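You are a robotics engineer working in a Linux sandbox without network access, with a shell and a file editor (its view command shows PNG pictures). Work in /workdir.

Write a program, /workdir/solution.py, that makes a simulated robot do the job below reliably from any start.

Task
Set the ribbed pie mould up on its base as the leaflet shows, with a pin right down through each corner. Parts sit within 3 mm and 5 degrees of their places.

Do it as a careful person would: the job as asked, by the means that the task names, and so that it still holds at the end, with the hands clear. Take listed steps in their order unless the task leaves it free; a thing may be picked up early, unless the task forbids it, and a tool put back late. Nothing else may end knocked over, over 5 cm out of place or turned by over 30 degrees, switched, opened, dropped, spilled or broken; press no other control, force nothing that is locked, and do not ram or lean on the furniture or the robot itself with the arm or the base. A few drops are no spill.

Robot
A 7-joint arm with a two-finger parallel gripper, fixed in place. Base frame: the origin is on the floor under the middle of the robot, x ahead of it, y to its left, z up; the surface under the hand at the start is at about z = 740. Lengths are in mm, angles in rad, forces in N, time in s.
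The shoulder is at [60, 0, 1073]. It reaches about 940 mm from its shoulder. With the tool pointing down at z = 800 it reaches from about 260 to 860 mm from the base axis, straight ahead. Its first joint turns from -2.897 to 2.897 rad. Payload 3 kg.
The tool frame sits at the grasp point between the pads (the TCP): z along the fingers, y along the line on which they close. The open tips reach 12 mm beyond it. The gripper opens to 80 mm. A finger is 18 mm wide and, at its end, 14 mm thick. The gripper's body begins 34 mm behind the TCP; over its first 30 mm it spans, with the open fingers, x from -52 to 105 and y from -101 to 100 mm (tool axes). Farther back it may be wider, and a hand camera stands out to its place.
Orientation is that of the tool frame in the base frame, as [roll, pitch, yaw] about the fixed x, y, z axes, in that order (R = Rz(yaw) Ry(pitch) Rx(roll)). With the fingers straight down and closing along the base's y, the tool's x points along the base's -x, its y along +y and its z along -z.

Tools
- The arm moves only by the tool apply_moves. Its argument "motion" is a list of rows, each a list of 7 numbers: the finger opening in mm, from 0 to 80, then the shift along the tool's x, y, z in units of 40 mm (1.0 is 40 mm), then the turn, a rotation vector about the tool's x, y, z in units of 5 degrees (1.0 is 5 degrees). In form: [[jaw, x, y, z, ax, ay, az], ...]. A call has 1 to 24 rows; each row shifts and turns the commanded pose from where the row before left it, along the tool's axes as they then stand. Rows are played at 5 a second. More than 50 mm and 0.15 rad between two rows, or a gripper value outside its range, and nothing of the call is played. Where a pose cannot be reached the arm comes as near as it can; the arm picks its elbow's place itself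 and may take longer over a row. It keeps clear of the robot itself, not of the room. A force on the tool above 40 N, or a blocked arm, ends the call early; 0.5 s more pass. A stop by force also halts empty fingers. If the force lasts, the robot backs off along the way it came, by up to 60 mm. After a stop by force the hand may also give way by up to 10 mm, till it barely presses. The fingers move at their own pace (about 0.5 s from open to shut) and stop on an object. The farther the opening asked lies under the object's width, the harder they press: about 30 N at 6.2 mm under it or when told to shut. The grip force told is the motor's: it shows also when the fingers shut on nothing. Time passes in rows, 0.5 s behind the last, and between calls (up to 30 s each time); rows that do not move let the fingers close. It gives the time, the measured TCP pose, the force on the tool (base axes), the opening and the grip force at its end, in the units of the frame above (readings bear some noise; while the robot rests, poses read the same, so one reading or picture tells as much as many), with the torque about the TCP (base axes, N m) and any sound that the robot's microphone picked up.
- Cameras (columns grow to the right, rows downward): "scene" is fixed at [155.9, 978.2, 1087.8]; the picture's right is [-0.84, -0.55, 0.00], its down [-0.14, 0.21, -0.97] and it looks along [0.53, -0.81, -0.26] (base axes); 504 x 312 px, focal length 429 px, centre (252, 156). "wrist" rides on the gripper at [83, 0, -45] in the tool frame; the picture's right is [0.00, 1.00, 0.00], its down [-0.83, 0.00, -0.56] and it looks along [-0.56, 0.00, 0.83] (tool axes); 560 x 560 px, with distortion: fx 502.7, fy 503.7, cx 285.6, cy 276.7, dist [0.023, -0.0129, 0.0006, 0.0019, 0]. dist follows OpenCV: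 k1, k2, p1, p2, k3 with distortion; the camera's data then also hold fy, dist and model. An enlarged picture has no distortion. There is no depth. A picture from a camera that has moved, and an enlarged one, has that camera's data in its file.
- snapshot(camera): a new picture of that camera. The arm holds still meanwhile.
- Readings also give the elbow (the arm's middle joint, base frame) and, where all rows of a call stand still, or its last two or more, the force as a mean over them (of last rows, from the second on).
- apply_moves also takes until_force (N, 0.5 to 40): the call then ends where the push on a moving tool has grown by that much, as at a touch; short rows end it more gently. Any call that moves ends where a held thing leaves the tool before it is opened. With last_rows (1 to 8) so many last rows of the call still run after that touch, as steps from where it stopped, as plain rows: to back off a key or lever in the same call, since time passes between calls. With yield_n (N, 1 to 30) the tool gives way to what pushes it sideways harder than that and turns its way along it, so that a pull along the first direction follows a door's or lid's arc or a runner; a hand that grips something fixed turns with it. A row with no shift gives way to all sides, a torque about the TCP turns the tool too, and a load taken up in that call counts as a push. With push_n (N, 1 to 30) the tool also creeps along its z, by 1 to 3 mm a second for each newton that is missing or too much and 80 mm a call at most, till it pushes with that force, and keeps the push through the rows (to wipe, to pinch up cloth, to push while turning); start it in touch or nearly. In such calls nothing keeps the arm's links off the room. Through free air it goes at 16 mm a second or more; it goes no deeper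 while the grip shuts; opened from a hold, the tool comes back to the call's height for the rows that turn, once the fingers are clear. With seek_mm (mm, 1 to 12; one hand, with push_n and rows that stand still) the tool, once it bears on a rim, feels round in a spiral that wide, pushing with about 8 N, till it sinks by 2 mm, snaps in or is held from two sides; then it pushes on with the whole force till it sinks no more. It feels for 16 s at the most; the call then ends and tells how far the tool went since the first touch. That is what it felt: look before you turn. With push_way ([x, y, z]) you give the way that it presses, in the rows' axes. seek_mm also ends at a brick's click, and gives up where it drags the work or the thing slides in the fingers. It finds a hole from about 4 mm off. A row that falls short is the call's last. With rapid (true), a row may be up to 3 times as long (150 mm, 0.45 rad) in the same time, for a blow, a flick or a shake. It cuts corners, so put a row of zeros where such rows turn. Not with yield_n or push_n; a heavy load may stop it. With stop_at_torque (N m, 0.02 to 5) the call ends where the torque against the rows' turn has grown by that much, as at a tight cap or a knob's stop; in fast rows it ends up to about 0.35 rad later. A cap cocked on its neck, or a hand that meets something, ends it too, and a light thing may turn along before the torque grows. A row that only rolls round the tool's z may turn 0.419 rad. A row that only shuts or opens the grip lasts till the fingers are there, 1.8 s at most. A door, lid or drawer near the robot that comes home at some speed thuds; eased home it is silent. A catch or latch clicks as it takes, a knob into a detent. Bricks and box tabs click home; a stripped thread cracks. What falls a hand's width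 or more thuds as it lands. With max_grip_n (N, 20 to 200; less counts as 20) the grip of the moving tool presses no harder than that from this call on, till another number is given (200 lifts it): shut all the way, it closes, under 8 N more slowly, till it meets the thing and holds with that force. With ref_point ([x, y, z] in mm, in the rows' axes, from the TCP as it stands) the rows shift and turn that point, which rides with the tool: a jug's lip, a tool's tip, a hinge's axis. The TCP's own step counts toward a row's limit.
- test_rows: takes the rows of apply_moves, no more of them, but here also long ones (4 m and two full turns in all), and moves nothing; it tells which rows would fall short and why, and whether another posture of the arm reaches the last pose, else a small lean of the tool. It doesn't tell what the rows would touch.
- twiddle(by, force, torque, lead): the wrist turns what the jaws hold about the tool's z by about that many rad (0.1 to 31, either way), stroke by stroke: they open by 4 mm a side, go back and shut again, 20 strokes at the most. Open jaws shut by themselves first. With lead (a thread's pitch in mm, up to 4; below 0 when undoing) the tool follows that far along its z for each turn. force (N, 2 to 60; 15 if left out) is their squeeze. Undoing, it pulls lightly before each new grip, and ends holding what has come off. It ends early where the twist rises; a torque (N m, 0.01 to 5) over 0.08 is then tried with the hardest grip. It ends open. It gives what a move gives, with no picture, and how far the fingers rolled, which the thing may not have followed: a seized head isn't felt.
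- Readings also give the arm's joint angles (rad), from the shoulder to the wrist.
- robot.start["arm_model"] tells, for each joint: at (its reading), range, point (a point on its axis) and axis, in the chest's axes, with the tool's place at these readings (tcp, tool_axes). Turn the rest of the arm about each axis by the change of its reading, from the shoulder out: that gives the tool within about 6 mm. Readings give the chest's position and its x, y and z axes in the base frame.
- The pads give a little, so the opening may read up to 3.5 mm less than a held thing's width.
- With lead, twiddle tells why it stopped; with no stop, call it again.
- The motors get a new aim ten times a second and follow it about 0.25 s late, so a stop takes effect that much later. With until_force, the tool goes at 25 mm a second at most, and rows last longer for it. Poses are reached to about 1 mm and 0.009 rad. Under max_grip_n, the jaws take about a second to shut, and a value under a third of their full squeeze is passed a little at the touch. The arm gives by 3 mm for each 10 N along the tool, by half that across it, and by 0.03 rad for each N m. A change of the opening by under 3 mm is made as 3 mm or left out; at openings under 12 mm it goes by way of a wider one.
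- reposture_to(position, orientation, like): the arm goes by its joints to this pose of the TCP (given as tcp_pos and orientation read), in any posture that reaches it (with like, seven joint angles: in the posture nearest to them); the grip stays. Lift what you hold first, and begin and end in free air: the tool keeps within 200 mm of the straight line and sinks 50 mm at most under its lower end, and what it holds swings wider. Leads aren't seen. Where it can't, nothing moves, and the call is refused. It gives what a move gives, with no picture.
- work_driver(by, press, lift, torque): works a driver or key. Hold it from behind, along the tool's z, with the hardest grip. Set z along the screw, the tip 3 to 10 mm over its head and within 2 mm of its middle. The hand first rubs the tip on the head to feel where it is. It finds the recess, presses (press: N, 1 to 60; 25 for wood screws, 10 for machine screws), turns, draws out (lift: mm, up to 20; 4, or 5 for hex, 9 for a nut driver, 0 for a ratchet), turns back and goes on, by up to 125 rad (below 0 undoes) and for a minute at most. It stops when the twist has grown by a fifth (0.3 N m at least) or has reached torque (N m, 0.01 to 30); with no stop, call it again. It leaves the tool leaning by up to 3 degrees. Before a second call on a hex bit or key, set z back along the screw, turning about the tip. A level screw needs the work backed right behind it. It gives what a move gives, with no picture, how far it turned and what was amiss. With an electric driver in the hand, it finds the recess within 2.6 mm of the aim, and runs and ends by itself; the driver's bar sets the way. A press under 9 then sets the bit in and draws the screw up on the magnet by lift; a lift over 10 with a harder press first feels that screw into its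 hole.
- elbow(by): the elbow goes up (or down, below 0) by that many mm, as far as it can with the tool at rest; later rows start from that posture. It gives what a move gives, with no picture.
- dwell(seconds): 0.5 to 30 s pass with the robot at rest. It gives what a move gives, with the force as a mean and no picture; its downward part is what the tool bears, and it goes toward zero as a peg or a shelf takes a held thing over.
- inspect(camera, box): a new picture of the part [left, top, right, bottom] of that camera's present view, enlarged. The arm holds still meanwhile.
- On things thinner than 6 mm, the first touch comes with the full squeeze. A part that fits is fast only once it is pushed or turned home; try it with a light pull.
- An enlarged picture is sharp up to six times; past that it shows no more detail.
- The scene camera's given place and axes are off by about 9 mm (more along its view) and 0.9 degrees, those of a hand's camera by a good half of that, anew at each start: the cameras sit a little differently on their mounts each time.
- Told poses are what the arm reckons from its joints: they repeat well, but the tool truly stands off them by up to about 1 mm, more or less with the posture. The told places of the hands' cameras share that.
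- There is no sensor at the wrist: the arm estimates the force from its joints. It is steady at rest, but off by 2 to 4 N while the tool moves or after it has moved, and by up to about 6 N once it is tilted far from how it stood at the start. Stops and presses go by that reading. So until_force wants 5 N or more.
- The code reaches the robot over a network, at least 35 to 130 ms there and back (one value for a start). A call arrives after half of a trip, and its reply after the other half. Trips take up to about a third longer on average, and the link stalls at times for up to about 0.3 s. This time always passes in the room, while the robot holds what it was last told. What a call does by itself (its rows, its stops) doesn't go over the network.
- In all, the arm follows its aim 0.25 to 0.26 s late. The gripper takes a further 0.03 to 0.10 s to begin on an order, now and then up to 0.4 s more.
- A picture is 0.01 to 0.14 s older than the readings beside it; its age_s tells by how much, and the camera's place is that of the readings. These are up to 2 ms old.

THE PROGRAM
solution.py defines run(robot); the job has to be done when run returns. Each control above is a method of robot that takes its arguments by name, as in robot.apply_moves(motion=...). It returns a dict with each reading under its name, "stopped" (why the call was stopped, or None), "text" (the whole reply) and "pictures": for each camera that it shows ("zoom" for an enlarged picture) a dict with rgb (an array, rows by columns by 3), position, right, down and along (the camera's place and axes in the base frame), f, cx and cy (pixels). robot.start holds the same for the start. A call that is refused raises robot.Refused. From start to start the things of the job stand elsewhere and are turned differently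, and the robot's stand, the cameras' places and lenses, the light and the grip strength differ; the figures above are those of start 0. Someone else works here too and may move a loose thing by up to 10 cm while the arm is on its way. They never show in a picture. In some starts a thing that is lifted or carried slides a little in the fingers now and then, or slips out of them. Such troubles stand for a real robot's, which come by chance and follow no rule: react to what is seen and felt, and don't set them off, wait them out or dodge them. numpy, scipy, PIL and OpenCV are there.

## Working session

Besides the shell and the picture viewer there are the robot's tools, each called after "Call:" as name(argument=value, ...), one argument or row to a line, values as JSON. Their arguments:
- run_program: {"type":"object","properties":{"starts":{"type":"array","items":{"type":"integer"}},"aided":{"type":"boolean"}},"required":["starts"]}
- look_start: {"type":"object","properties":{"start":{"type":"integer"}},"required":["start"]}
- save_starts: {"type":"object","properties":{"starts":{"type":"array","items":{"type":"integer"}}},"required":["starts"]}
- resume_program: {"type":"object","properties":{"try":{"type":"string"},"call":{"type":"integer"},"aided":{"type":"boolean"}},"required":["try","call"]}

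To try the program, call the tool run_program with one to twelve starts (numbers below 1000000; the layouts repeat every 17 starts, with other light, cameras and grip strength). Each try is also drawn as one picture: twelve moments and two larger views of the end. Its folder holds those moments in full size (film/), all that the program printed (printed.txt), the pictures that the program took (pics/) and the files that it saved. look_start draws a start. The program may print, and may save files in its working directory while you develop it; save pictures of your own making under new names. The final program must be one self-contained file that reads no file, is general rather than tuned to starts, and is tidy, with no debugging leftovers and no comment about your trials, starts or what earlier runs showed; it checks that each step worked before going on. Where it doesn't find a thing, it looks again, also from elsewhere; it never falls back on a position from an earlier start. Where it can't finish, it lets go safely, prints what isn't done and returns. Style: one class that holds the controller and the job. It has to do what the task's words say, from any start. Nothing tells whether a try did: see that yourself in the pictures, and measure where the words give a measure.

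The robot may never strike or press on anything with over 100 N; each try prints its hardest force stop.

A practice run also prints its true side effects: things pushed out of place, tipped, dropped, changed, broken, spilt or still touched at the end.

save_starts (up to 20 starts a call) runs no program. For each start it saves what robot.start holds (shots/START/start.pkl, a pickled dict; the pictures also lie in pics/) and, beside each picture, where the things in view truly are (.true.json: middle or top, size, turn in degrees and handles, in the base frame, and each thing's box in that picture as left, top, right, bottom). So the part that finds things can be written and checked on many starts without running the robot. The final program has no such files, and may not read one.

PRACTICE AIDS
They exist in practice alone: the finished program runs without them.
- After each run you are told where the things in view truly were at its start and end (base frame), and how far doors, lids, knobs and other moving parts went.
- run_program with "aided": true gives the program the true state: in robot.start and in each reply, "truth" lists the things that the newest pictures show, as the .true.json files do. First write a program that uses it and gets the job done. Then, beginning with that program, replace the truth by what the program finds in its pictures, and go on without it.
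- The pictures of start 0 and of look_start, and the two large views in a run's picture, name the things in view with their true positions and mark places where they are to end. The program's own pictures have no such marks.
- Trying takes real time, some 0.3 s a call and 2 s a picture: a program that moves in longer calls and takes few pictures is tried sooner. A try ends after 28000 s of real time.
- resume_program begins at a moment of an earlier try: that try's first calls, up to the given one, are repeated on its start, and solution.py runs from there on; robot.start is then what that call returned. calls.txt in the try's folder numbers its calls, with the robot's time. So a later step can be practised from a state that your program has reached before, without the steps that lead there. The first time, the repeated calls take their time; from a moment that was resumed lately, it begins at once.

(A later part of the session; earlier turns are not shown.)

```bash
cd /workdir && cat dev/p2_fit.py dev/p3_find.py
```

```text
# ---------------------------------------------------------------- outlines of the parts
# An outline is a function of the eye's place in the part's frame.  It gives the edges seen from there
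# as rows of [point, tangent, way toward the brighter side (zero where that is not known)].

def line(a, b, count, brighter=(0, 0, 0)):
    a, b = np.asarray(a, float), np.asarray(b, float)
    points = a + np.linspace(0, 1, count)[:, None] * (b - a)
    return np.stack(np.broadcast_arrays(points, unit(b - a), np.asarray(brighter, float)), 1)


def circle(centre, radius, count, brighter_outside=0):
    angle = np.arange(count) * 2 * np.pi / count
    out = np.stack([np.cos(angle), np.sin(angle), 0 * angle], 1)
    return np.stack([centre + radius * out, np.cross(EZ, out), brighter_outside * out], 1)


def rod(eye, a, b, radius, count, brighter_outside=0, end_radius=None):
    """The two flanks of a round rod from a to b."""
    a, b = np.asarray(a, float), np.asarray(b, float)
    axis = unit(b - a)
    toward = eye - a - axis * ((eye - a) @ axis)
    sine = min(radius / length(toward), 0.9)
    flanks = [sine * unit(toward) + s * np.sqrt(1 - sine ** 2) * np.cross(axis, unit(toward)) for s in (-1, 1)]
    end_radius = radius if end_radius is None else end_radius
    return np.concatenate([line(a + radius * n, b + end_radius * n, count, brighter_outside * n) for n in flanks])


def behind_tube(eye, points, x, heights):
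    """Which of the points the upright tube at (x, 0) hides from the eye."""
    d, start = eye - points, points[:, :2] - (x, 0)
    a, b = (d[:, :2] ** 2).sum(1) + 1e-9, (start * d[:, :2]).sum(1)
    root = b * b - a * ((start ** 2).sum(1) - (TUBE_R - 0.2) ** 2)
    enter, leave = [(-b + s * np.sqrt(np.maximum(root, 0))) / a for s in (-1, 1)]
    levels = (np.array(heights)[:, None] - points[:, 2]) / (d[:, 2] + 1e-9)
    return (root > 0) & (np.maximum(np.maximum(enter, levels.min(0)), 1e-3) < np.minimum(leave, levels.max(0)))


def behind_plate(kind, eye, points):
    """Which of a wall's own points its plate, bead and foot hide from the eye."""
    cores = (0.7, 0, BEAD_Z), (BEAD_R - 0.6, BEAD_Z - 1.2, BEAD_Z + 1.2), (FOOT_HALF - 0.3, 0, 0.8)
    return np.any([behind_box(eye, points, *box(kind.half - 0.3, *core)) for core in cores], 0)


def box_outline(half, top, brighter_outside):
    def outline(eye):
        edges = []
        for across, along, reach, run in ((EX, EY, half[0], half[1] - 3), (EY, EX, half[1], half[0] - 3)):
            for out in (across, -across):
                middle = out * reach + EZ * (0 if eye @ out > reach else top)
                edges.append(line(middle - along * run, middle + along * run, int(run / 2), brighter_outside * out))
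        return np.concatenate(edges)
    return outline


base_outline = box_outline(BASE_HALF, BASE_TOP, 1)


def mouth_outline(eye, centre=(0, 0, 0), count=32):
    """The top of a tube: its rim, its countersink and its dark bore."""
    centre = np.asarray(centre, float)
    bore = circle(centre - SINK_DEPTH * EZ, BORE_R, count, 1)
    sight = eye - bore[:, 0]
    through = bore[:, 0] + sight * SINK_DEPTH / sight[:, 2:] - centre
    return np.concatenate([circle(centre, TUBE_R, count), circle(centre, SINK_R, count),
                           bore[length(through) < SINK_R - 0.3]])


def wall_outline(kind, sunk=0.0):
    """A wall's edges, without those in its lowest sunk mm."""
    def outline(eye):
        count, run = int(kind.half / 1.5), kind.half - 1
        edges = np.concatenate(
            [rod(eye, (-run, 0, BEAD_Z), (run, 0, BEAD_Z), BEAD_R, count)]
            + [line((-run, y, FOOT_TOP), (run, y, FOOT_TOP), count) for y in (-FOOT_HALF, FOOT_HALF)]
            + [line((x, -5, FOOT_TOP), (x, 5, FOOT_TOP), 6) for x in (-kind.half, kind.half)])
        low, high = kind.tube
        tubes = []
        for x in (-kind.span, kind.span):
            edges = edges[~behind_tube(eye, edges[:, 0], x, kind.tube)]
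            hem = circle(np.array([x, 0, low]), TUBE_R, 32)
            hem = hem[(unit(eye - hem[:, 0]) * (hem[:, 0] - (x, 0, low))).sum(1) > 0.3]
            tubes += [mouth_outline(eye, (x, 0, high)), hem, rod(eye, (x, 0, low + 1), (x, 0, high - 1), TUBE_R, 12)]
        edges = np.concatenate([edges] + tubes)
        return edges[~behind_plate(kind, eye, edges[:, 0]) & (edges[:, 0, 2] >= sunk)]
    return outline


def flat_outline(kind):
    """The edges of a wall that lies with its y up."""
    def outline(eye):
        count, run, (low, high) = int(kind.half / 2.5), kind.half - 1, kind.tube
        free = (high + 2, BEAD_Z - 2) if low == 0 else (2, low - 2)
        edges = [rod(eye, (-run, 0, BEAD_Z), (run, 0, BEAD_Z), BEAD_R, count),
                 line((-run, FOOT_HALF, FOOT_TOP / 2), (run, FOOT_HALF, FOOT_TOP / 2), 2 * count)]
        for s in (-1, 1):
            edges += [line((s * kind.half, 0, free[0]), (s * kind.half, 0, free[1]), 12),
                      rod(eye, (s * kind.span, 0, low + 1), (s * kind.span, 0, high - 1), TUBE_R, 12)]
            edges += [circle(np.array([s * kind.span, 0, z]), TUBE_R, 16)[1:8] for z in kind.tube]
        return np.concatenate(edges)
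    return outline


def mould_outline(parts):
    """The base with the walls among these parts, whose poses are given in its frame."""
    def outline(eye):
        view = Record(pose=pose(eye))
        edges = base_outline(eye)
        pieces = [edges[~behind_things(parts, view, edges[:, 0])]]
        for part in parts:
            if part.kind is not PIN:
                edges = wall_outline(part.kind, BASE_TOP)(apply(inv(part.pose), eye)) @ part.pose[:3, :3].T
                edges[:, 0] += part.pose[:3, 3]
                pieces.append(edges[~behind_things([p for p in parts if p is not part], view, edges[:, 0])])
        return np.concatenate(pieces)
    return outline


def finger_outline(opening):
    """The edges of the fingertips and of the seams behind the pads, in the tool frame."""
    y = opening / 2
    edges = np.concatenate([edge for s in (-1, 1) for edge in (
        line((8.6, s * (y + 9.43), -5), (8.6, s * (y + 9.43), 5), 10, s * EY),
        line((6.85, s * (y + 1.5), 11.47), (6.85, s * (y + 8.5), 11.47), 8, EZ))])
    return lambda eye: edges


def ring_outline(eye):
    """A pin's ring, seen more or less from its face."""
    angle = np.linspace(-60, 240, 31) * DEG
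    out = np.stack([np.cos(angle), 0 * angle, np.sin(angle)], 1)
    tangent = np.cross(EY, out)
    flank = unit(np.cross(tangent, RING_R * out - eye))
    return np.concatenate([np.stack([RING_R * out + WIRE_R * n, tangent, -n], 1) for n in (flank, -flank)])


def point_outline(eye):
    """The lower half of a pin's shaft, and its point."""
    neck, tip = (CONE_LENGTH - PIN_LENGTH) * EZ, (TIP_R - PIN_LENGTH) * EZ
    across = unit(np.cross(EZ, eye - tip))
    out = unit(np.cross(across, eye - tip))
    return np.concatenate([rod(eye, -44 * EZ, neck + 2 * EZ, SHAFT_R, 9, -1), rod(eye, neck, tip, SHAFT_R, 8, -1, TIP_R),
                           line(tip + TIP_R * out - 0.2 * across, tip + TIP_R * out + 0.2 * across, 5, -out)])


def pin_outline(eye):
    return np.concatenate([ring_outline(eye), rod(eye, -14 * EZ, -42 * EZ, SHAFT_R, 15, -1), point_outline(eye)])


# ---------------------------------------------------------------- fitting outlines to pictures

def tone(view):
    """The picture, smoothed, on a scale where equal steps mean about equal contrast."""
    if not hasattr(view, "tone"):
        view.tone = cv2.GaussianBlur(view.rgb, (0, 0), 0.6) / np.median(view.rgb.mean(2).clip(90, None))
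    return view.tone


def find_edges(view, outline, T, reach, paint=tone, others=()):
    """Seeks each edge of the outline in the picture, up to reach mm to either side of where T puts it."""
    eye = view.pose[:3, 3]
    edges = outline(apply(inv(T), eye))
    points = apply(T, edges[:, 0])
    pixels = project(view, points)
    seen = inside(view, pixels, 3)
    if others is not None:
        seen &= ~behind_fingers(view, points) & ~behind_things(others, view, points)
    edges, points, pixels = edges[seen], points[seen], pixels[seen]
    if not len(points):
        return None
    normal = unit(project(view, points + 0.05 * edges[:, 1] @ T[:3, :3].T) - pixels) @ [[0, 1], [-1, 0]]
    polarity = np.sign(((project(view, points + 0.05 * edges[:, 2] @ T[:3, :3].T) - pixels) * normal).sum(1))
    scale = view.f[0] / ((points - eye) @ view.pose[:3, 2])
    width = np.maximum(reach * scale, 1.5)
    step = max(0.33, width.max() / 40)
    offsets = np.arange(-np.ceil(width.max() / step) - 6, np.ceil(width.max() / step) + 7) * step
    profile = sample(paint(view), pixels[:, None] + normal[:, None] * offsets[:, None])
    slope = gaussian_filter1d(profile, 1.5, axis=1, order=1) / step
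    strength = np.where(polarity[:, None] == 0, np.sqrt((slope ** 2).mean(2)), slope.mean(2) * polarity[:, None])
    before, here, after = strength[:, :-2], strength[:, 1:-1], strength[:, 2:]
    away = np.abs(offsets[1:-1]) / width[:, None]
    merit = np.where((here >= before) & (here > after) & (away <= 1), here * (1 - 0.6 * away ** 2), 0)
    at = np.arange(len(points)), merit.argmax(1)
    offset = offsets[1:-1][at[1]] + step * (before[at] - after[at]) / np.minimum(
        2 * (before[at] - 2 * here[at] + after[at]), -1e-9)
    weight = np.where(merit[at] > 0, np.clip((here[at] - 0.012) / 0.04, 0, 1), 0)
    pixels = pixels + normal * np.where(weight > 0, offset, 0)[:, None]
    tangent = normal @ [[0, 1], [-1, 0]]
    lengthwise = np.sqrt(((sample(paint(view), pixels + tangent) - sample(paint(view), pixels - tangent)) ** 2).mean(1))
    weight *= np.clip(2 - 2.5 * lengthwise / np.maximum(here[at], 1e-6) / 2, 0, 1)
    return Record(view=view, points=edges[:, 0], pixels=pixels, normal=normal, weight=weight, scale=scale, width=width)


def misfit(found, T):
    return ((project(found.view, apply(T, found.points)) - found.pixels) * found.normal).sum(1)


def fit(views, outline, guess, spread, reaches, paint=tone, others=(), play=0.04):
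    """Moves the outline from guess onto the edges in the pictures.

    spread tells how far it may be from guess, along and about its own axes; reaches gives the width
    of the search in each round; others are the things that may hide it besides the fingers (None:
    not even those); play is how many mm plain edges may stray.  The result holds the pose, the
    square of its distance from guess in spreads (effort), the outline's points that are in view,
    how well each was found there (hits) and the mean of that (support).
    """
    spread = np.asarray(spread, float)
    free = np.flatnonzero(spread)
    change = np.zeros(6)

    def posed(x):
        return guess @ pose(x[:3], x[3:])

    for reach in reaches:
        found = [f for f in (find_edges(v, outline, posed(change), reach, paint, others) for v in views) if f]
        if not found:
            return Record(pose=guess, points=np.zeros((0, 3)), hits=np.zeros(0), support=0.0, effort=0.0)
        weight, scale, width = (np.concatenate([getattr(f, k) for f in found]) for k in ("weight", "scale", "width"))
        noise = np.hypot(0.3, play * scale) if paint is tone else np.hypot(0.6, 0.25 * scale)

        def residual(x):
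            return np.concatenate([misfit(f, posed(x)) for f in found])

        error = residual(change)
        slopes = np.stack([(residual(change + 1e-4 * np.eye(6)[k]) - error) / 1e-4 for k in free], 1)
        step = np.zeros(len(free))
        for tolerance in (1.0, 0.6, 0.35, 0.25, 0.25):
            miss = (error + slopes @ step) / np.maximum(tolerance * width, noise)
            trust = weight / (1 + miss ** 2) ** 2 / (3 * noise) ** 2
            certainty = slopes.T @ (slopes * trust[:, None]) + np.diag(spread[free] ** -2)
            step = -np.linalg.solve(certainty, slopes.T @ (trust * error) + change[free] / spread[free] ** 2)
        change[free] += step
    hits = weight * (np.abs(residual(change)) < 2 * noise)
    return Record(pose=posed(change), points=np.concatenate([f.points for f in found]), hits=hits,
                  support=hits.mean(), effort=((change[free] / spread[free]) ** 2).sum())


def best_fit(views, outline, guess, changes, *settings, enough=1.0, **options):
    """Fits from guess and, unless that finds enough support, from these changes of it, which must do clearly better."""
    fits = [fit(views, outline, guess, *settings, **options)]
    if fits[0].support < enough:
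        fits += [fit(views, outline, guess @ change, *settings, **options) for change in changes]
    return max(fits, key=lambda found: found.support - 0.03 * min(found.effort, 4) + 0.06 * (found is fits[0]))


def fit_mount(views, base):
    """Finds how the camera sits on the hand from views of the base and the fingers: (mount, base), or None."""
    def unpack(x):
        return pose(x[:3], x[3:6]), shifted(base, x[6:9]) @ upright((0, 0, 0), x[9])

    def residual(x):
        mount, T = unpack(x)
        for view in views:
            view.pose = view.told @ mount
        prior = np.r_[x[:3] / 20, x[3:6] / (2 * DEG), (T[2, 3] - TABLE_Z) / 1.5]
        return np.concatenate([misfit(f, T) * f.weight * 0.5 for f in on_base]
                              + [misfit(f, f.view.tool) * f.weight for f in on_fingers] + [prior])

    def edges(view, outline, guess, spread, reaches, others):
        own = fit([view], outline, guess, spread, reaches, others=others)
        return [find_edges(view, outline, own.pose, reaches[-1], others=others)] if own.support > 0.5 else []

    x, on_fingers = np.zeros(10), []
    for doubt in (25, 8, 4):
        on_base = [f for view in views for f in edges(
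            view, base_outline, unpack(x)[1], (doubt, doubt, 3, 0, 0, 0.02), (doubt, doubt / 2, doubt / 4, 1.5, 1.5), ())]
        if len(on_base) < 4:
            return None
        x = least_squares(residual, x, loss="soft_l1", f_scale=0.4, x_scale="jac").x
        residual(x)
        on_fingers = [f for view in views for f in edges(
            view, finger_outline(view.opening), view.tool, (4, 4, 4, 0.01, 0, 0.01), (4, 2.5, 1.2, 1), None)]
    return unpack(x) if len(on_fingers) > 2 and np.percentile(np.abs(residual(x)), 75) < 0.6 else None


# ---------------------------------------------------------------- finding things

def hue(view):
    """How warm each pixel's colour is: the log of red over blue."""
    smooth = cv2.GaussianBlur(view.rgb, (0, 0), 1.0)
    return np.log((smooth[..., 0] + 8) / (smooth[..., 2] + 8))


def clear_of_fingers(view):
    """The mask of the pixels that the fingers don't cover."""
    mask = np.ones(view.rgb.shape[:2], np.uint8)
    for low, high in finger_boxes(view.opening):
        corners = np.array(np.meshgrid(*zip(low, high))).reshape(3, -1).T
        hull = cv2.convexHull(project(view, apply(view.tool, corners)).clip(-5000, 5000).astype(np.int32))
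        cv2.fillConvexPoly(mask, hull, 0)
    return mask > 0


def patches(view, mask, z, least, grain=5):
    """The mask's patches of at least so many mm2 and grain px across, each as the smallest rectangle round it at height z."""
< truncated lines 297-314 >
...hes(view, mask, TABLE_Z + BASE_TOP, 2500) if p.size[0] < 290 and p.size[1] < 175]


def whole_base(view, z):
    """The base, where the picture shows all of it, else None."""
    for patch in base_patches(view):
        if np.all(np.abs(patch.size / BASE_HALF / 2 - 1) < 0.18):
            patch.pose[2, 3] = z
            found = fit([view], base_outline, patch.pose, (20, 20, 20, 0, 0, 0.2), (12, 6, 3, 1.5))
            if found.support > 0.55:
                return found.pose
    return None


def plan_view(view, image, z, step):
    """The image as from straight above, on a grid at height z: (its points, the values, which are in view)."""
    corners = on_plane(view, list(product((0, image.shape[1]), (0, image.shape[0]))), z)
    eye = view.pose[:3, 3]
    low, high = [np.clip(f(corners[:, :2], 0), eye[:2] - 520, eye[:2] + 520) for f in (np.min, np.max)]
    grid = np.stack(np.meshgrid(np.arange(low[0], high[0], step), np.arange(low[1], high[1], step), [z]), -1)[:, :, 0]
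    pixels = project(view, grid).astype(np.float32)
    valid = inside(view, pixels, 6) & (cv2.remap(clear_of_fingers(view).astype(np.uint8), pixels, None, 0) > 0)
    return grid, cv2.remap(image.astype(np.float32), pixels, None, cv2.INTER_LINEAR), valid


def bores(view, z):
    """Places at height z where the picture shows a dark spot of a bore's size, the clearest first."""
    grid, plan, valid = plan_view(view, np.log(view.rgb.mean(2) + 15), z, 0.8)
    plan = cv2.GaussianBlur(plan, (0, 0), 1.1)
    ring = np.stack([np.roll(plan, (round(6 * np.sin(a)), round(6 * np.cos(a))), (0, 1))
                     for a in np.arange(10) * np.pi / 5])
    depth = cv2.GaussianBlur(np.partition(ring, 1, axis=0)[1] - plan, (0, 0), 0.8)
    peaks = (depth == cv2.dilate(depth, np.ones((9, 9)))) & (depth > 0.2) & valid
    return grid[peaks][np.argsort(-depth[peaks])][:60]


def glint(view, T, kind):
    """For points along a wall's bead: whether they are in view, and how surely a bright line runs there."""
    points = apply(T, line((2 - kind.half, 0, BEAD_Z + 1), (kind.half - 2, 0, BEAD_Z + 1), 24)[:, 0])
    across = unit(np.cross(T[:3, 0], points - view.pose[:3, 3]))
    pixels = project(view, points[:, None] + across[:, None] * np.arange(-5, 5.1, 0.5)[:, None])
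    profile = sample(tone(view), pixels)[..., 2]
    height = profile[:, 6:15].max(1) - np.maximum(profile[:, :8].min(1), profile[:, 13:].min(1))
    seen = inside(view, pixels[:, 10], 3) & ~behind_fingers(view, points)
    return seen, seen * np.clip((height - 0.05) / 0.12, 0, 1)


def wall_likeness(kind, views, fits):
    """From 0 to 1, how well the pictures show both mouths of a wall and both halves of its bead."""
    x, z = np.concatenate([f.points for f in fits]).T[::2]
    hits = np.concatenate([f.hits for f in fits])
    mouth = (np.abs(x) > kind.half + 0.1) & (z > kind.tube[1] - SINK_DEPTH - 0.1)
    seen, bright = np.sum([glint(view, f.pose, kind) for view, f in zip(views, fits)], 0).reshape(2, 2, -1).sum(2)
    parts = [hits[piece].sum() / (piece.sum() + 4) for piece in (mouth & (x < 0), mouth & (x > 0))]
    return np.prod(np.r_[parts, bright / (seen + 1)] + 0.02) ** 0.25


def walls_in(views, kind, z, others):
    """The walls of this kind that stand at height z in these pictures, the likeliest first."""
    spots = [(spot, view) for view in views for spot in bores(view, z + kind.tube[1] - SINK_DEPTH)
             if not behind_things(others, view, spot)]
    places = np.array([spot for spot, _ in spots]).reshape(-1, 3)
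    outline, found = wall_outline(kind), []
    apart = np.abs(length(places[:, None] - places) - 2 * kind.span)
    for i, j in zip(*np.nonzero(np.triu(apart < 2 + kind.span / 40))):
        way = places[j] - places[i]
        guess = upright((*(places[i] + way / 2)[:2], z), np.arctan2(way[1], way[0]))
        pair = [spots[i][1]] if spots[i][1] is spots[j][1] else [spots[i][1], spots[j][1]]
        fits = [fit([view], outline, guess, (1.5, 1.5, 0.5, 0, 0, 0.02), (1.2, 0.7)) for view in pair]
        found.append(Record(kind=kind, pose=guess, likeness=wall_likeness(kind, pair, fits)))
    walls = []
    for wall in sorted(found, key=lambda wall: -wall.likeness):
        if wall.likeness > 0.48 and all(length(wall.pose[:3, 3] - other.pose[:3, 3]) > 18 for other in walls):
            walls.append(wall)
    return walls


def table_warmth(view):
    """The usual warmth in a picture that shows mostly the table."""
    light = view.rgb.mean(2)
    return np.median(hue(view)[light > np.percentile(light, 40)])


def leaflet_in(views):
    """The leaflet, or None: a straight border from table to paper, with print on the paper behind it."""
    best, best_score = None, 0.5
    grid = np.stack(np.meshgrid(np.arange(-210, 211, 6.0), [0], np.arange(20, 130, 6.0)), -1).reshape(-1, 3)
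    rim = line((-600, 0, 0), (600, 0, 0), 241)[:, 0]
    maps = []
    for view in views:
        light, pale = cv2.GaussianBlur(view.rgb.mean(2), (0, 0), 1), hue(view) < view.warmth - 0.13
        top = np.percentile(light, 90)
        maps.append(np.stack([pale & (light > 0.7 * top), ~pale, light < 0.4 * top, clear_of_fingers(view)], -1).astype(np.float32))

    def shares(points):
        """How much of paper, table and print the pictures show at these points."""
        total = np.zeros(points.shape[:-1] + (4,))
        for view, kinds in zip(views, maps):
            pixels = project(view, points)
            seen = sample(kinds, pixels)
            total += seen * (seen[..., 3:] * inside(view, pixels)[..., None])
        return np.moveaxis(total[..., :3] / np.maximum(total[..., 3:], 1), -1, 0)

    for view, kinds in zip(views, maps):
        paper = cv2.morphologyEx((kinds[..., 0] * kinds[..., 3]).astype(np.uint8), cv2.MORPH_OPEN, np.ones((3, 3)))
        lines = cv2.HoughLinesP(cv2.Canny(paper * 255, 50, 100), 1, 0.5 * DEG, 70, minLineLength=130, maxLineGap=12)
        for ends in [] if lines is None else lines.reshape(-1, 2, 2)[:12]:
            a, b = on_plane(view, ends, TABLE_Z)
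            if np.cross(b - a, view.pose[:3, 3] - a)[2] > 0:
                a, b = b, a
            T = upright((a + b) / 2, np.arctan2(*(b - a)[1::-1]))
            sheet = T @ pose(turn=(-SHEET_LEAN, 0, 0))
            border = shares(apply(sheet, rim + 5 * EZ))[0] * shares(apply(T, rim - 8 * EY))[1]
            run = np.convolve(border, np.ones(85), "same")
            middle = rim[np.flatnonzero(run >= run.max() - 0.5)].mean(0)
            paper_share, _, print_share = shares(apply(sheet, grid + middle)).mean(1)
            score = run.max() / 85 * min(paper_share / 0.4, 1) * min(print_share / 0.08, 1)
            if score > best_score:
                best, best_score = Record(kind=LEAFLET, pose=sheet @ pose(middle)), score
    return best


def orange(view):
    """A picture that is bright where the colour is as strong as that of the holder's wood or of brass."""
    if not hasattr(view, "orange"):
        smooth = cv2.GaussianBlur(view.rgb, (0, 0), 0.8)
        view.orange = ((smooth[..., 0] - smooth[..., 2]) / (smooth[..., 0] + smooth[..., 2] + 20))[..., None]
    return view.orange


holder_outline = box_outline(HOLDER_HALF, HOLDER_TOP, -1)


def holder_in(views, z):
    """The pin holder, or None: an orange block of the right size."""
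    found = []
    for view in views:
        red, green = np.moveaxis(cv2.GaussianBlur(view.rgb[..., :2], (0, 0), 1), -1, 0)
        wood = (hue(view) > view.warmth + 0.45) & (green > 0.42 * red)
        for patch in patches(view, wood, z + 0.7 * HOLDER_TOP, 5000, 17):
            if 150 < patch.size[0] < 240 and patch.size[1] < 130:
                patch.pose[2, 3] = z
                found.append(fit([view], holder_outline, patch.pose, (20, 20, 1, 0, 0, 0.2), (25, 15, 8, 3, 1.5), orange))
    found = [f for f in found if f.support > 0.5]
    return Record(kind=HOLDER, pose=max(found, key=lambda f: f.hits.sum()).pose) if found else None


def ring_at(view, guess, spread, others):
    """The fit of the ring of a standing pin, which may be turned any way."""
    turns = [upright((0, 0, 0), turn * DEG) for turn in range(20, 180, 20)]
    return best_fit([view], ring_outline, guess, turns, spread, (4, 2.5, 1.2, 0.6), orange, others, enough=0.5)


def pins_in(view, holder):
    """The pins that stand in the holder, each with its lean along the row of holes and with its turn, if that is large."""
    pins = []
    for x in HOLDER_HOLES:
        ring = ring_at(view, holder.pose @ pose((x, 0, RING_Z)), (3, 2, 0.5, 0, 0, 0.1), ())
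        if ring.support > 0.4:
            on_holder = inv(holder.pose) @ ring.pose
            aside, turn = on_holder[0, 3] - x, wrap(yaw_of(on_holder), np.pi)
            standing = pose((x + aside, 0, RING_Z), (0, aside / (RING_Z - 0.6 * HOLDER_TOP), 0))
            pins.append(Record(kind=PIN, pose=holder.pose @ standing @ upright((0, 0, 0), turn * (abs(turn) > 25 * DEG))))
    return pins


def brass(view):
    """A picture that is bright where the colour is that of brass, which is yellower than the holder's wood."""
    if not hasattr(view, "brass"):
        red, green, blue = np.moveaxis(np.log(cv2.GaussianBlur(view.rgb, (0, 0), 0.9) + 8), -1, 0)
        warm = red - blue - view.warmth
        ruddy = red - green - np.median((red - green)[np.abs(warm) < 0.15])
        view.brass = (np.clip(warm - 0.15, 0, 0.7) * np.clip((warm - 6 * ruddy) / 0.2 + 0.8, 0, 1))[..., None]
    return view.brass


def stray_brass(view, others):
    """The mask of the brass in the picture that is neither a pin among these things nor a drawing on the leaflet."""
    mask = cv2.morphologyEx(np.uint8(brass(view)[..., 0] > 0.36), cv2.MORPH_OPEN, np.ones((3, 3))) & clear_of_fingers(view) > 0
    far = view.pose[:3, 3] + 2000 * rays(view, np.argwhere(mask)[:, ::-1])
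    mask[mask] = ~np.any([behind_things([thing for thing in others + view.load if thing.kind is kind], view, far, margin)
                          for kind, margin in ((PIN, 3), (LEAFLET, 0))], 0)
    return mask


def brass_cloud(views, z, others):
    """Points from the height z up at which two pictures show stray brass and none plainly shows anything else."""
    masks = [stray_brass(view, others) for view in views]
    points = np.concatenate([on_plane(view, 3 * np.argwhere(mask[::3, ::3])[:, None, ::-1], z + np.arange(0, 100, 1.7))
                             for view, mask in zip(views, masks)]).reshape(-1, 3)
    ayes = noes = 0
    for view, mask in zip(views, masks):
        pixels = project(view, points)
        shown = inside(view, pixels) & ~behind_fingers(view, points) & ~behind_things(others + view.load, view, points, 0)
        stray, any_brass = sample(np.dstack([mask, brass(view)]), pixels).T
        ayes, noes = ayes + (shown & (stray > 0.5)), noes + (shown & (any_brass < 0.2))
    return points[(ayes > 1) & (noes == 0)]


def off_wire(T, points):
    """How far the points are from the middle line of the wire of a pin at T."""
    x, y, z = apply(inv(T), points).T
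    return np.minimum(np.hypot(np.hypot(x, z) - RING_R, y),
                      length(np.c_[x, y, z - np.clip(z, 2 - PIN_LENGTH, -RING_R)]))


def fallen_pin(views, z, others):
    """The fit of a pin that lies or leans in any way above the height z, from pictures of it from all round; or None."""
    random = np.random.default_rng(0)
    points = random.permutation(brass_cloud(views, z, others))[:800]
    if len(points) < 30:
        return None
    shaft, most = None, 0
    for a, b in random.choice(points, (400, 2)):
        along = (points - a) @ unit(b - a)
        on_line = (length(points - a - along[:, None] * unit(b - a)) < 3) & (np.abs(along) < PIN_LENGTH)
        if (count := len(set(along[on_line] // 3))) > most:
            shaft, most = points[on_line], count
    middle = shaft.mean(0)
    axis = np.linalg.svd(shaft - middle, full_matrices=False)[2][0]
    fits = []
    for way, spin in product((axis, -axis), (0, 45, 90, 135)):
        foot, head = np.percentile((shaft - middle) @ way, (1, 99))
        guesses = [along_axis(middle + ring * way, way) @ upright((0, 0, 0), spin * DEG)
                   for ring in (head - RING_R - 1, foot + PIN_LENGTH - 1)]
        change = least_squares(lambda x: off_wire(guesses[0] @ pose(x[:3], x[3:]), points), np.zeros(6),
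                               loss="arctan", f_scale=3.5, x_scale=(1, 1, 1, 0.03, 0.03, 0.1), max_nfev=20).x
        fits += [fit(views, pin_outline, T, (2, 2, 3, 0.04, 0.04, 0.3), (4, 2, 1.2, 0.8), brass, others)
                 for T in guesses + [guesses[0] @ pose(change[:3], change[3:])]]
    explained = np.array([(off_wire(found.pose, points) < 3.5).sum() for found in fits])
    sunk = np.array([max(0, z - 2 - found.pose[2, 3] + RING_R * length(found.pose[2, [0, 2]])) for found in fits])
    return fits[np.argmax([found.support for found in fits] + explained / (explained.max() + 1) - sunk / 10)]


def fit_lying(views, kind, guess, reaches, others):
    """Measures a part that lies about flat.  One picture can't tell its height and tilt, so these then stay."""
    deep = len(views) > 1
    outline, paint = (pin_outline, brass) if kind is PIN else (flat_outline(kind), tone)
    return fit(views, outline, guess, (5, 4 * deep, 5, 0.15 * deep, 0.1, 0.06 * deep), reaches, paint, others)


def lying_in(view, kind, z, others):
    """Walls of this kind that may lie at about the height z: patches of their colour and shape, the likeliest first."""
    light, step = view.rgb.mean(2), 1.5
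    colour = np.clip((view.warmth - 0.06 - hue(view)) / 0.08, 0, 1) * (light > 0.4 * np.percentile(light, 75))
    grid, plan, valid = plan_view(view, colour, z + kind.rest, step)
    plan *= valid
    plan[plan > 0] *= ~behind_things(others, view, grid[plan > 0])
    ticks = np.arange(-72, 73) * step
    local = apply(inv(lying(kind, (0, 0, 0), 0)), np.stack(np.meshgrid(ticks, ticks, [0]), -1)[:, :, 0])
    shape = np.any([np.all((local >= low) & (local <= high), -1) for low, high in kind.boxes], 0).astype(np.float32)
    band = cv2.dilate(shape, np.ones((13, 13))) - cv2.dilate(shape, np.ones((3, 3)))
    stencil = shape / shape.sum() - band / band.sum()
    found = []
    for degrees in range(0, 360, 4):
        turned = cv2.warpAffine(stencil, cv2.getRotationMatrix2D((72, 72), -degrees, 1), stencil.shape)
        _, likeness, _, (column, row) = cv2.minMaxLoc(cv2.filter2D(plan, -1, turned, borderType=cv2.BORDER_CONSTANT))
        found.append(Record(kind=kind, pose=lying(kind, grid[row, column], degrees * DEG), likeness=likeness))
    parts = []
    for part in sorted(found, key=lambda part: -part.likeness):
        if part.likeness > 0.35 and all(length(middle_of(part) - middle_of(other)) > 30
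                                        or part.pose[:3, 2] @ other.pose[:3, 2] < 0.8 for other in parts):
            parts.append(part)
    return parts[:6]
```

```bash
cd /workdir && cat dev/p4_plan.py
```

```text
# ---------------------------------------------------------------- reach, room and paths

HALF_TURN = upright((0, 0, 0), np.pi)
FLAT_PITCHES = (0, 15, -15, 28)
UPPER_ARM, FOREARM, WRIST_OFFSET, FLANGE, LEAST_BEND = 326.6, 392.8, 88.0, 207.0, -17 * DEG


def azimuth(point):
    return np.arctan2(point[1] - SHOULDER[1], point[0] - SHOULDER[0])


def polar(T):
    """A tool pose as [azimuth, radius, height, heading from the azimuth, lean], all seen from the shoulder."""
    lean, heading = lean_and_heading(T)
    around = azimuth(T[:3, 3])
    return np.r_[around, length((T[:3, 3] - SHOULDER)[:2]), T[2, 3], 45 * DEG + wrap(heading - around - 45 * DEG), lean]


def from_polar(q):
    T = pose(turn=q[4:]) @ hand((0, 0, 0), q[0] + q[3])
    T[:3, 3] = SHOULDER[0] + q[1] * np.cos(q[0]), SHOULDER[1] + q[1] * np.sin(q[0]), q[2]
    return T


def spare_reach(T):
    """About how many mm the tool is from the nearest limit of the arm's stretch or of the wrist's bend or roll."""
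    way = T[:3, 3] - FLANGE * T[:3, 2] - SHOULDER
    along = way @ T[:3, 2]
    across = length(way - along * T[:3, 2]) - WRIST_OFFSET
    stretch = np.hypot(along, across)
    at_wrist = np.arccos(np.clip((stretch ** 2 + FOREARM ** 2 - UPPER_ARM ** 2) / (2 * stretch * FOREARM), -1, 1))
    bend = np.arctan2(across, along) - at_wrist
    return min(715 - stretch, stretch - 235, 200 * (bend - LEAST_BEND), 2 * (160 - abs(polar(T)[3] / DEG - 45)))


def cloud(things):
    """Points all over these things."""
    points = [np.zeros((1, 3))]
    for thing in things:
        for low, high in thing.kind.boxes:
            axes = [np.linspace(a, b, 2 + int((b - a) / 10)) for a, b in zip(low, high)]
            points.append(apply(thing.pose, np.stack(np.meshgrid(*axes), -1).reshape(-1, 3)))
    return np.concatenate(points)


def gaps(T, boxes, points):
    """The distances of the points from boxes that are given in the frame T."""
    local = apply(inv(T), points)
    return np.min([length(np.maximum(np.maximum(low - local, local - high), 0)) for low, high in boxes], 0)


def gap(T, boxes, points):
    return gaps(T, boxes, points).min()


def strain(T, opening, points, room=14.0):
    """0 for a pose with reach and room to spare; it grows as they dwindle, to infinity."""
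    reach = spare_reach(T)
    possible = reach > 0 and apply(T, HAND_CORNERS)[:, 2].min() > TABLE_Z + BASE_TOP + 2
    free = gap(T, HAND_BOXES + finger_boxes(opening), points) if possible else 0
    return np.inf if free < 2 else 8 * (max(0, 1 - reach / 20) ** 2 + max(0, 1 - free / room) ** 2)


def easiest(places, held, opening, points):
    """The place that the hand gets to most easily with a part held so: (strain, place)."""
    options = [(place.cost + sum(strain(shifted(place.pose, above * EZ) @ inv(held), opening, points) for above in (0, 80)),
                place) for place in places]
    return min(options, key=lambda option: option[0], default=(np.inf, None))


def straight(start, goal, step):
    """Poses on the straight line from start to goal, at most step mm apart."""
    change = inv(start) @ goal
    count = int(np.ceil(max(length(change[:3, 3]) / step, length(turn_of(change)) / 0.08, 1e-6)))
    return [start @ pose(change[:3, 3] * s, turn_of(change) * s) for s in np.arange(1, count + 1) / count]


def arched(start, goal, rise, pull):
    """Poses from start to goal; the hand crosses over rise mm above the higher one and pull mm nearer to the robot."""
    first, last = polar(start), polar(goal)
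    stations = np.array([first, first, last, last])
    stations[1:3, 2] = max(first[2], last[2]) + rise
    farthest = max(max(first[1], last[1]) - pull, 400)
    stations[1:3, 1] = np.minimum(stations[1:3, 1], farthest)
    poses = []
    for a, b in zip(stations, stations[1:]):
        d = b - a
        way = length(np.array([d[0] * max(a[1], b[1]), d[1], d[2]]))
        count = int(np.ceil(max(way / 42, (abs(d[0] + d[3]) + length(d[4:])) / 0.14)))
        poses += [from_polar(a + d * k / count) for k in range(1, count + 1)]
    return poses or [goal]


def both_ways(values):
    return sorted({sign * value for value in values for sign in (1, -1)})


def grips(kind):
    """The ways to grip a standing part, the best first: its cost, the hand's pose on it, and its own in the hand."""
    ways = []
    for (i, offset), (j, height), pitch, roll in product(
            enumerate(kind.offsets), enumerate(kind.heights), both_ways(kind.pitches), both_ways(kind.rolls)):
        place = (-offset, 0, height)
        cost = 0.3 * i + 0.8 * j + abs(pitch) / 6 + abs(roll) / kind.rolls[1] * 0.6
        ways += [Record(cost=cost, hand=turn @ hand(place, 0, pitch * DEG, roll * DEG),
                        held=inv(hand(place, 0, pitch * DEG))) for turn in (np.eye(4), HALF_TURN)]
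    return sorted(ways, key=lambda way: way.cost)


def on_tips(point, heading, pitch):
    """The tool pose that has the lowest edge of the fingertips at this point."""
    return hand(point, heading, pitch * DEG) @ pose((6 * np.sign(pitch), 0, -FINGER_TIP))


def flat_grips(kind):
    """The same for a lying part: across a pin's ring, or between the foot and the bead of a wall."""
    offsets = (0,) if kind is PIN else both_ways(np.arange(0, kind.half - 15, 10))
    ways = []
    for offset, heading, pitch in product(offsets, (0, np.pi), FLAT_PITCHES):
        T = inv(lying(kind, (0, 0, 0), 0)) @ on_tips((offset, 0, 1 - kind.rest), heading + (kind is PIN) * np.pi / 2, pitch)
        ways.append(Record(cost=abs(offset) / 25 + abs(pitch) / 8, hand=T, held=inv(T)))
    return sorted(ways, key=lambda way: way.cost)
```

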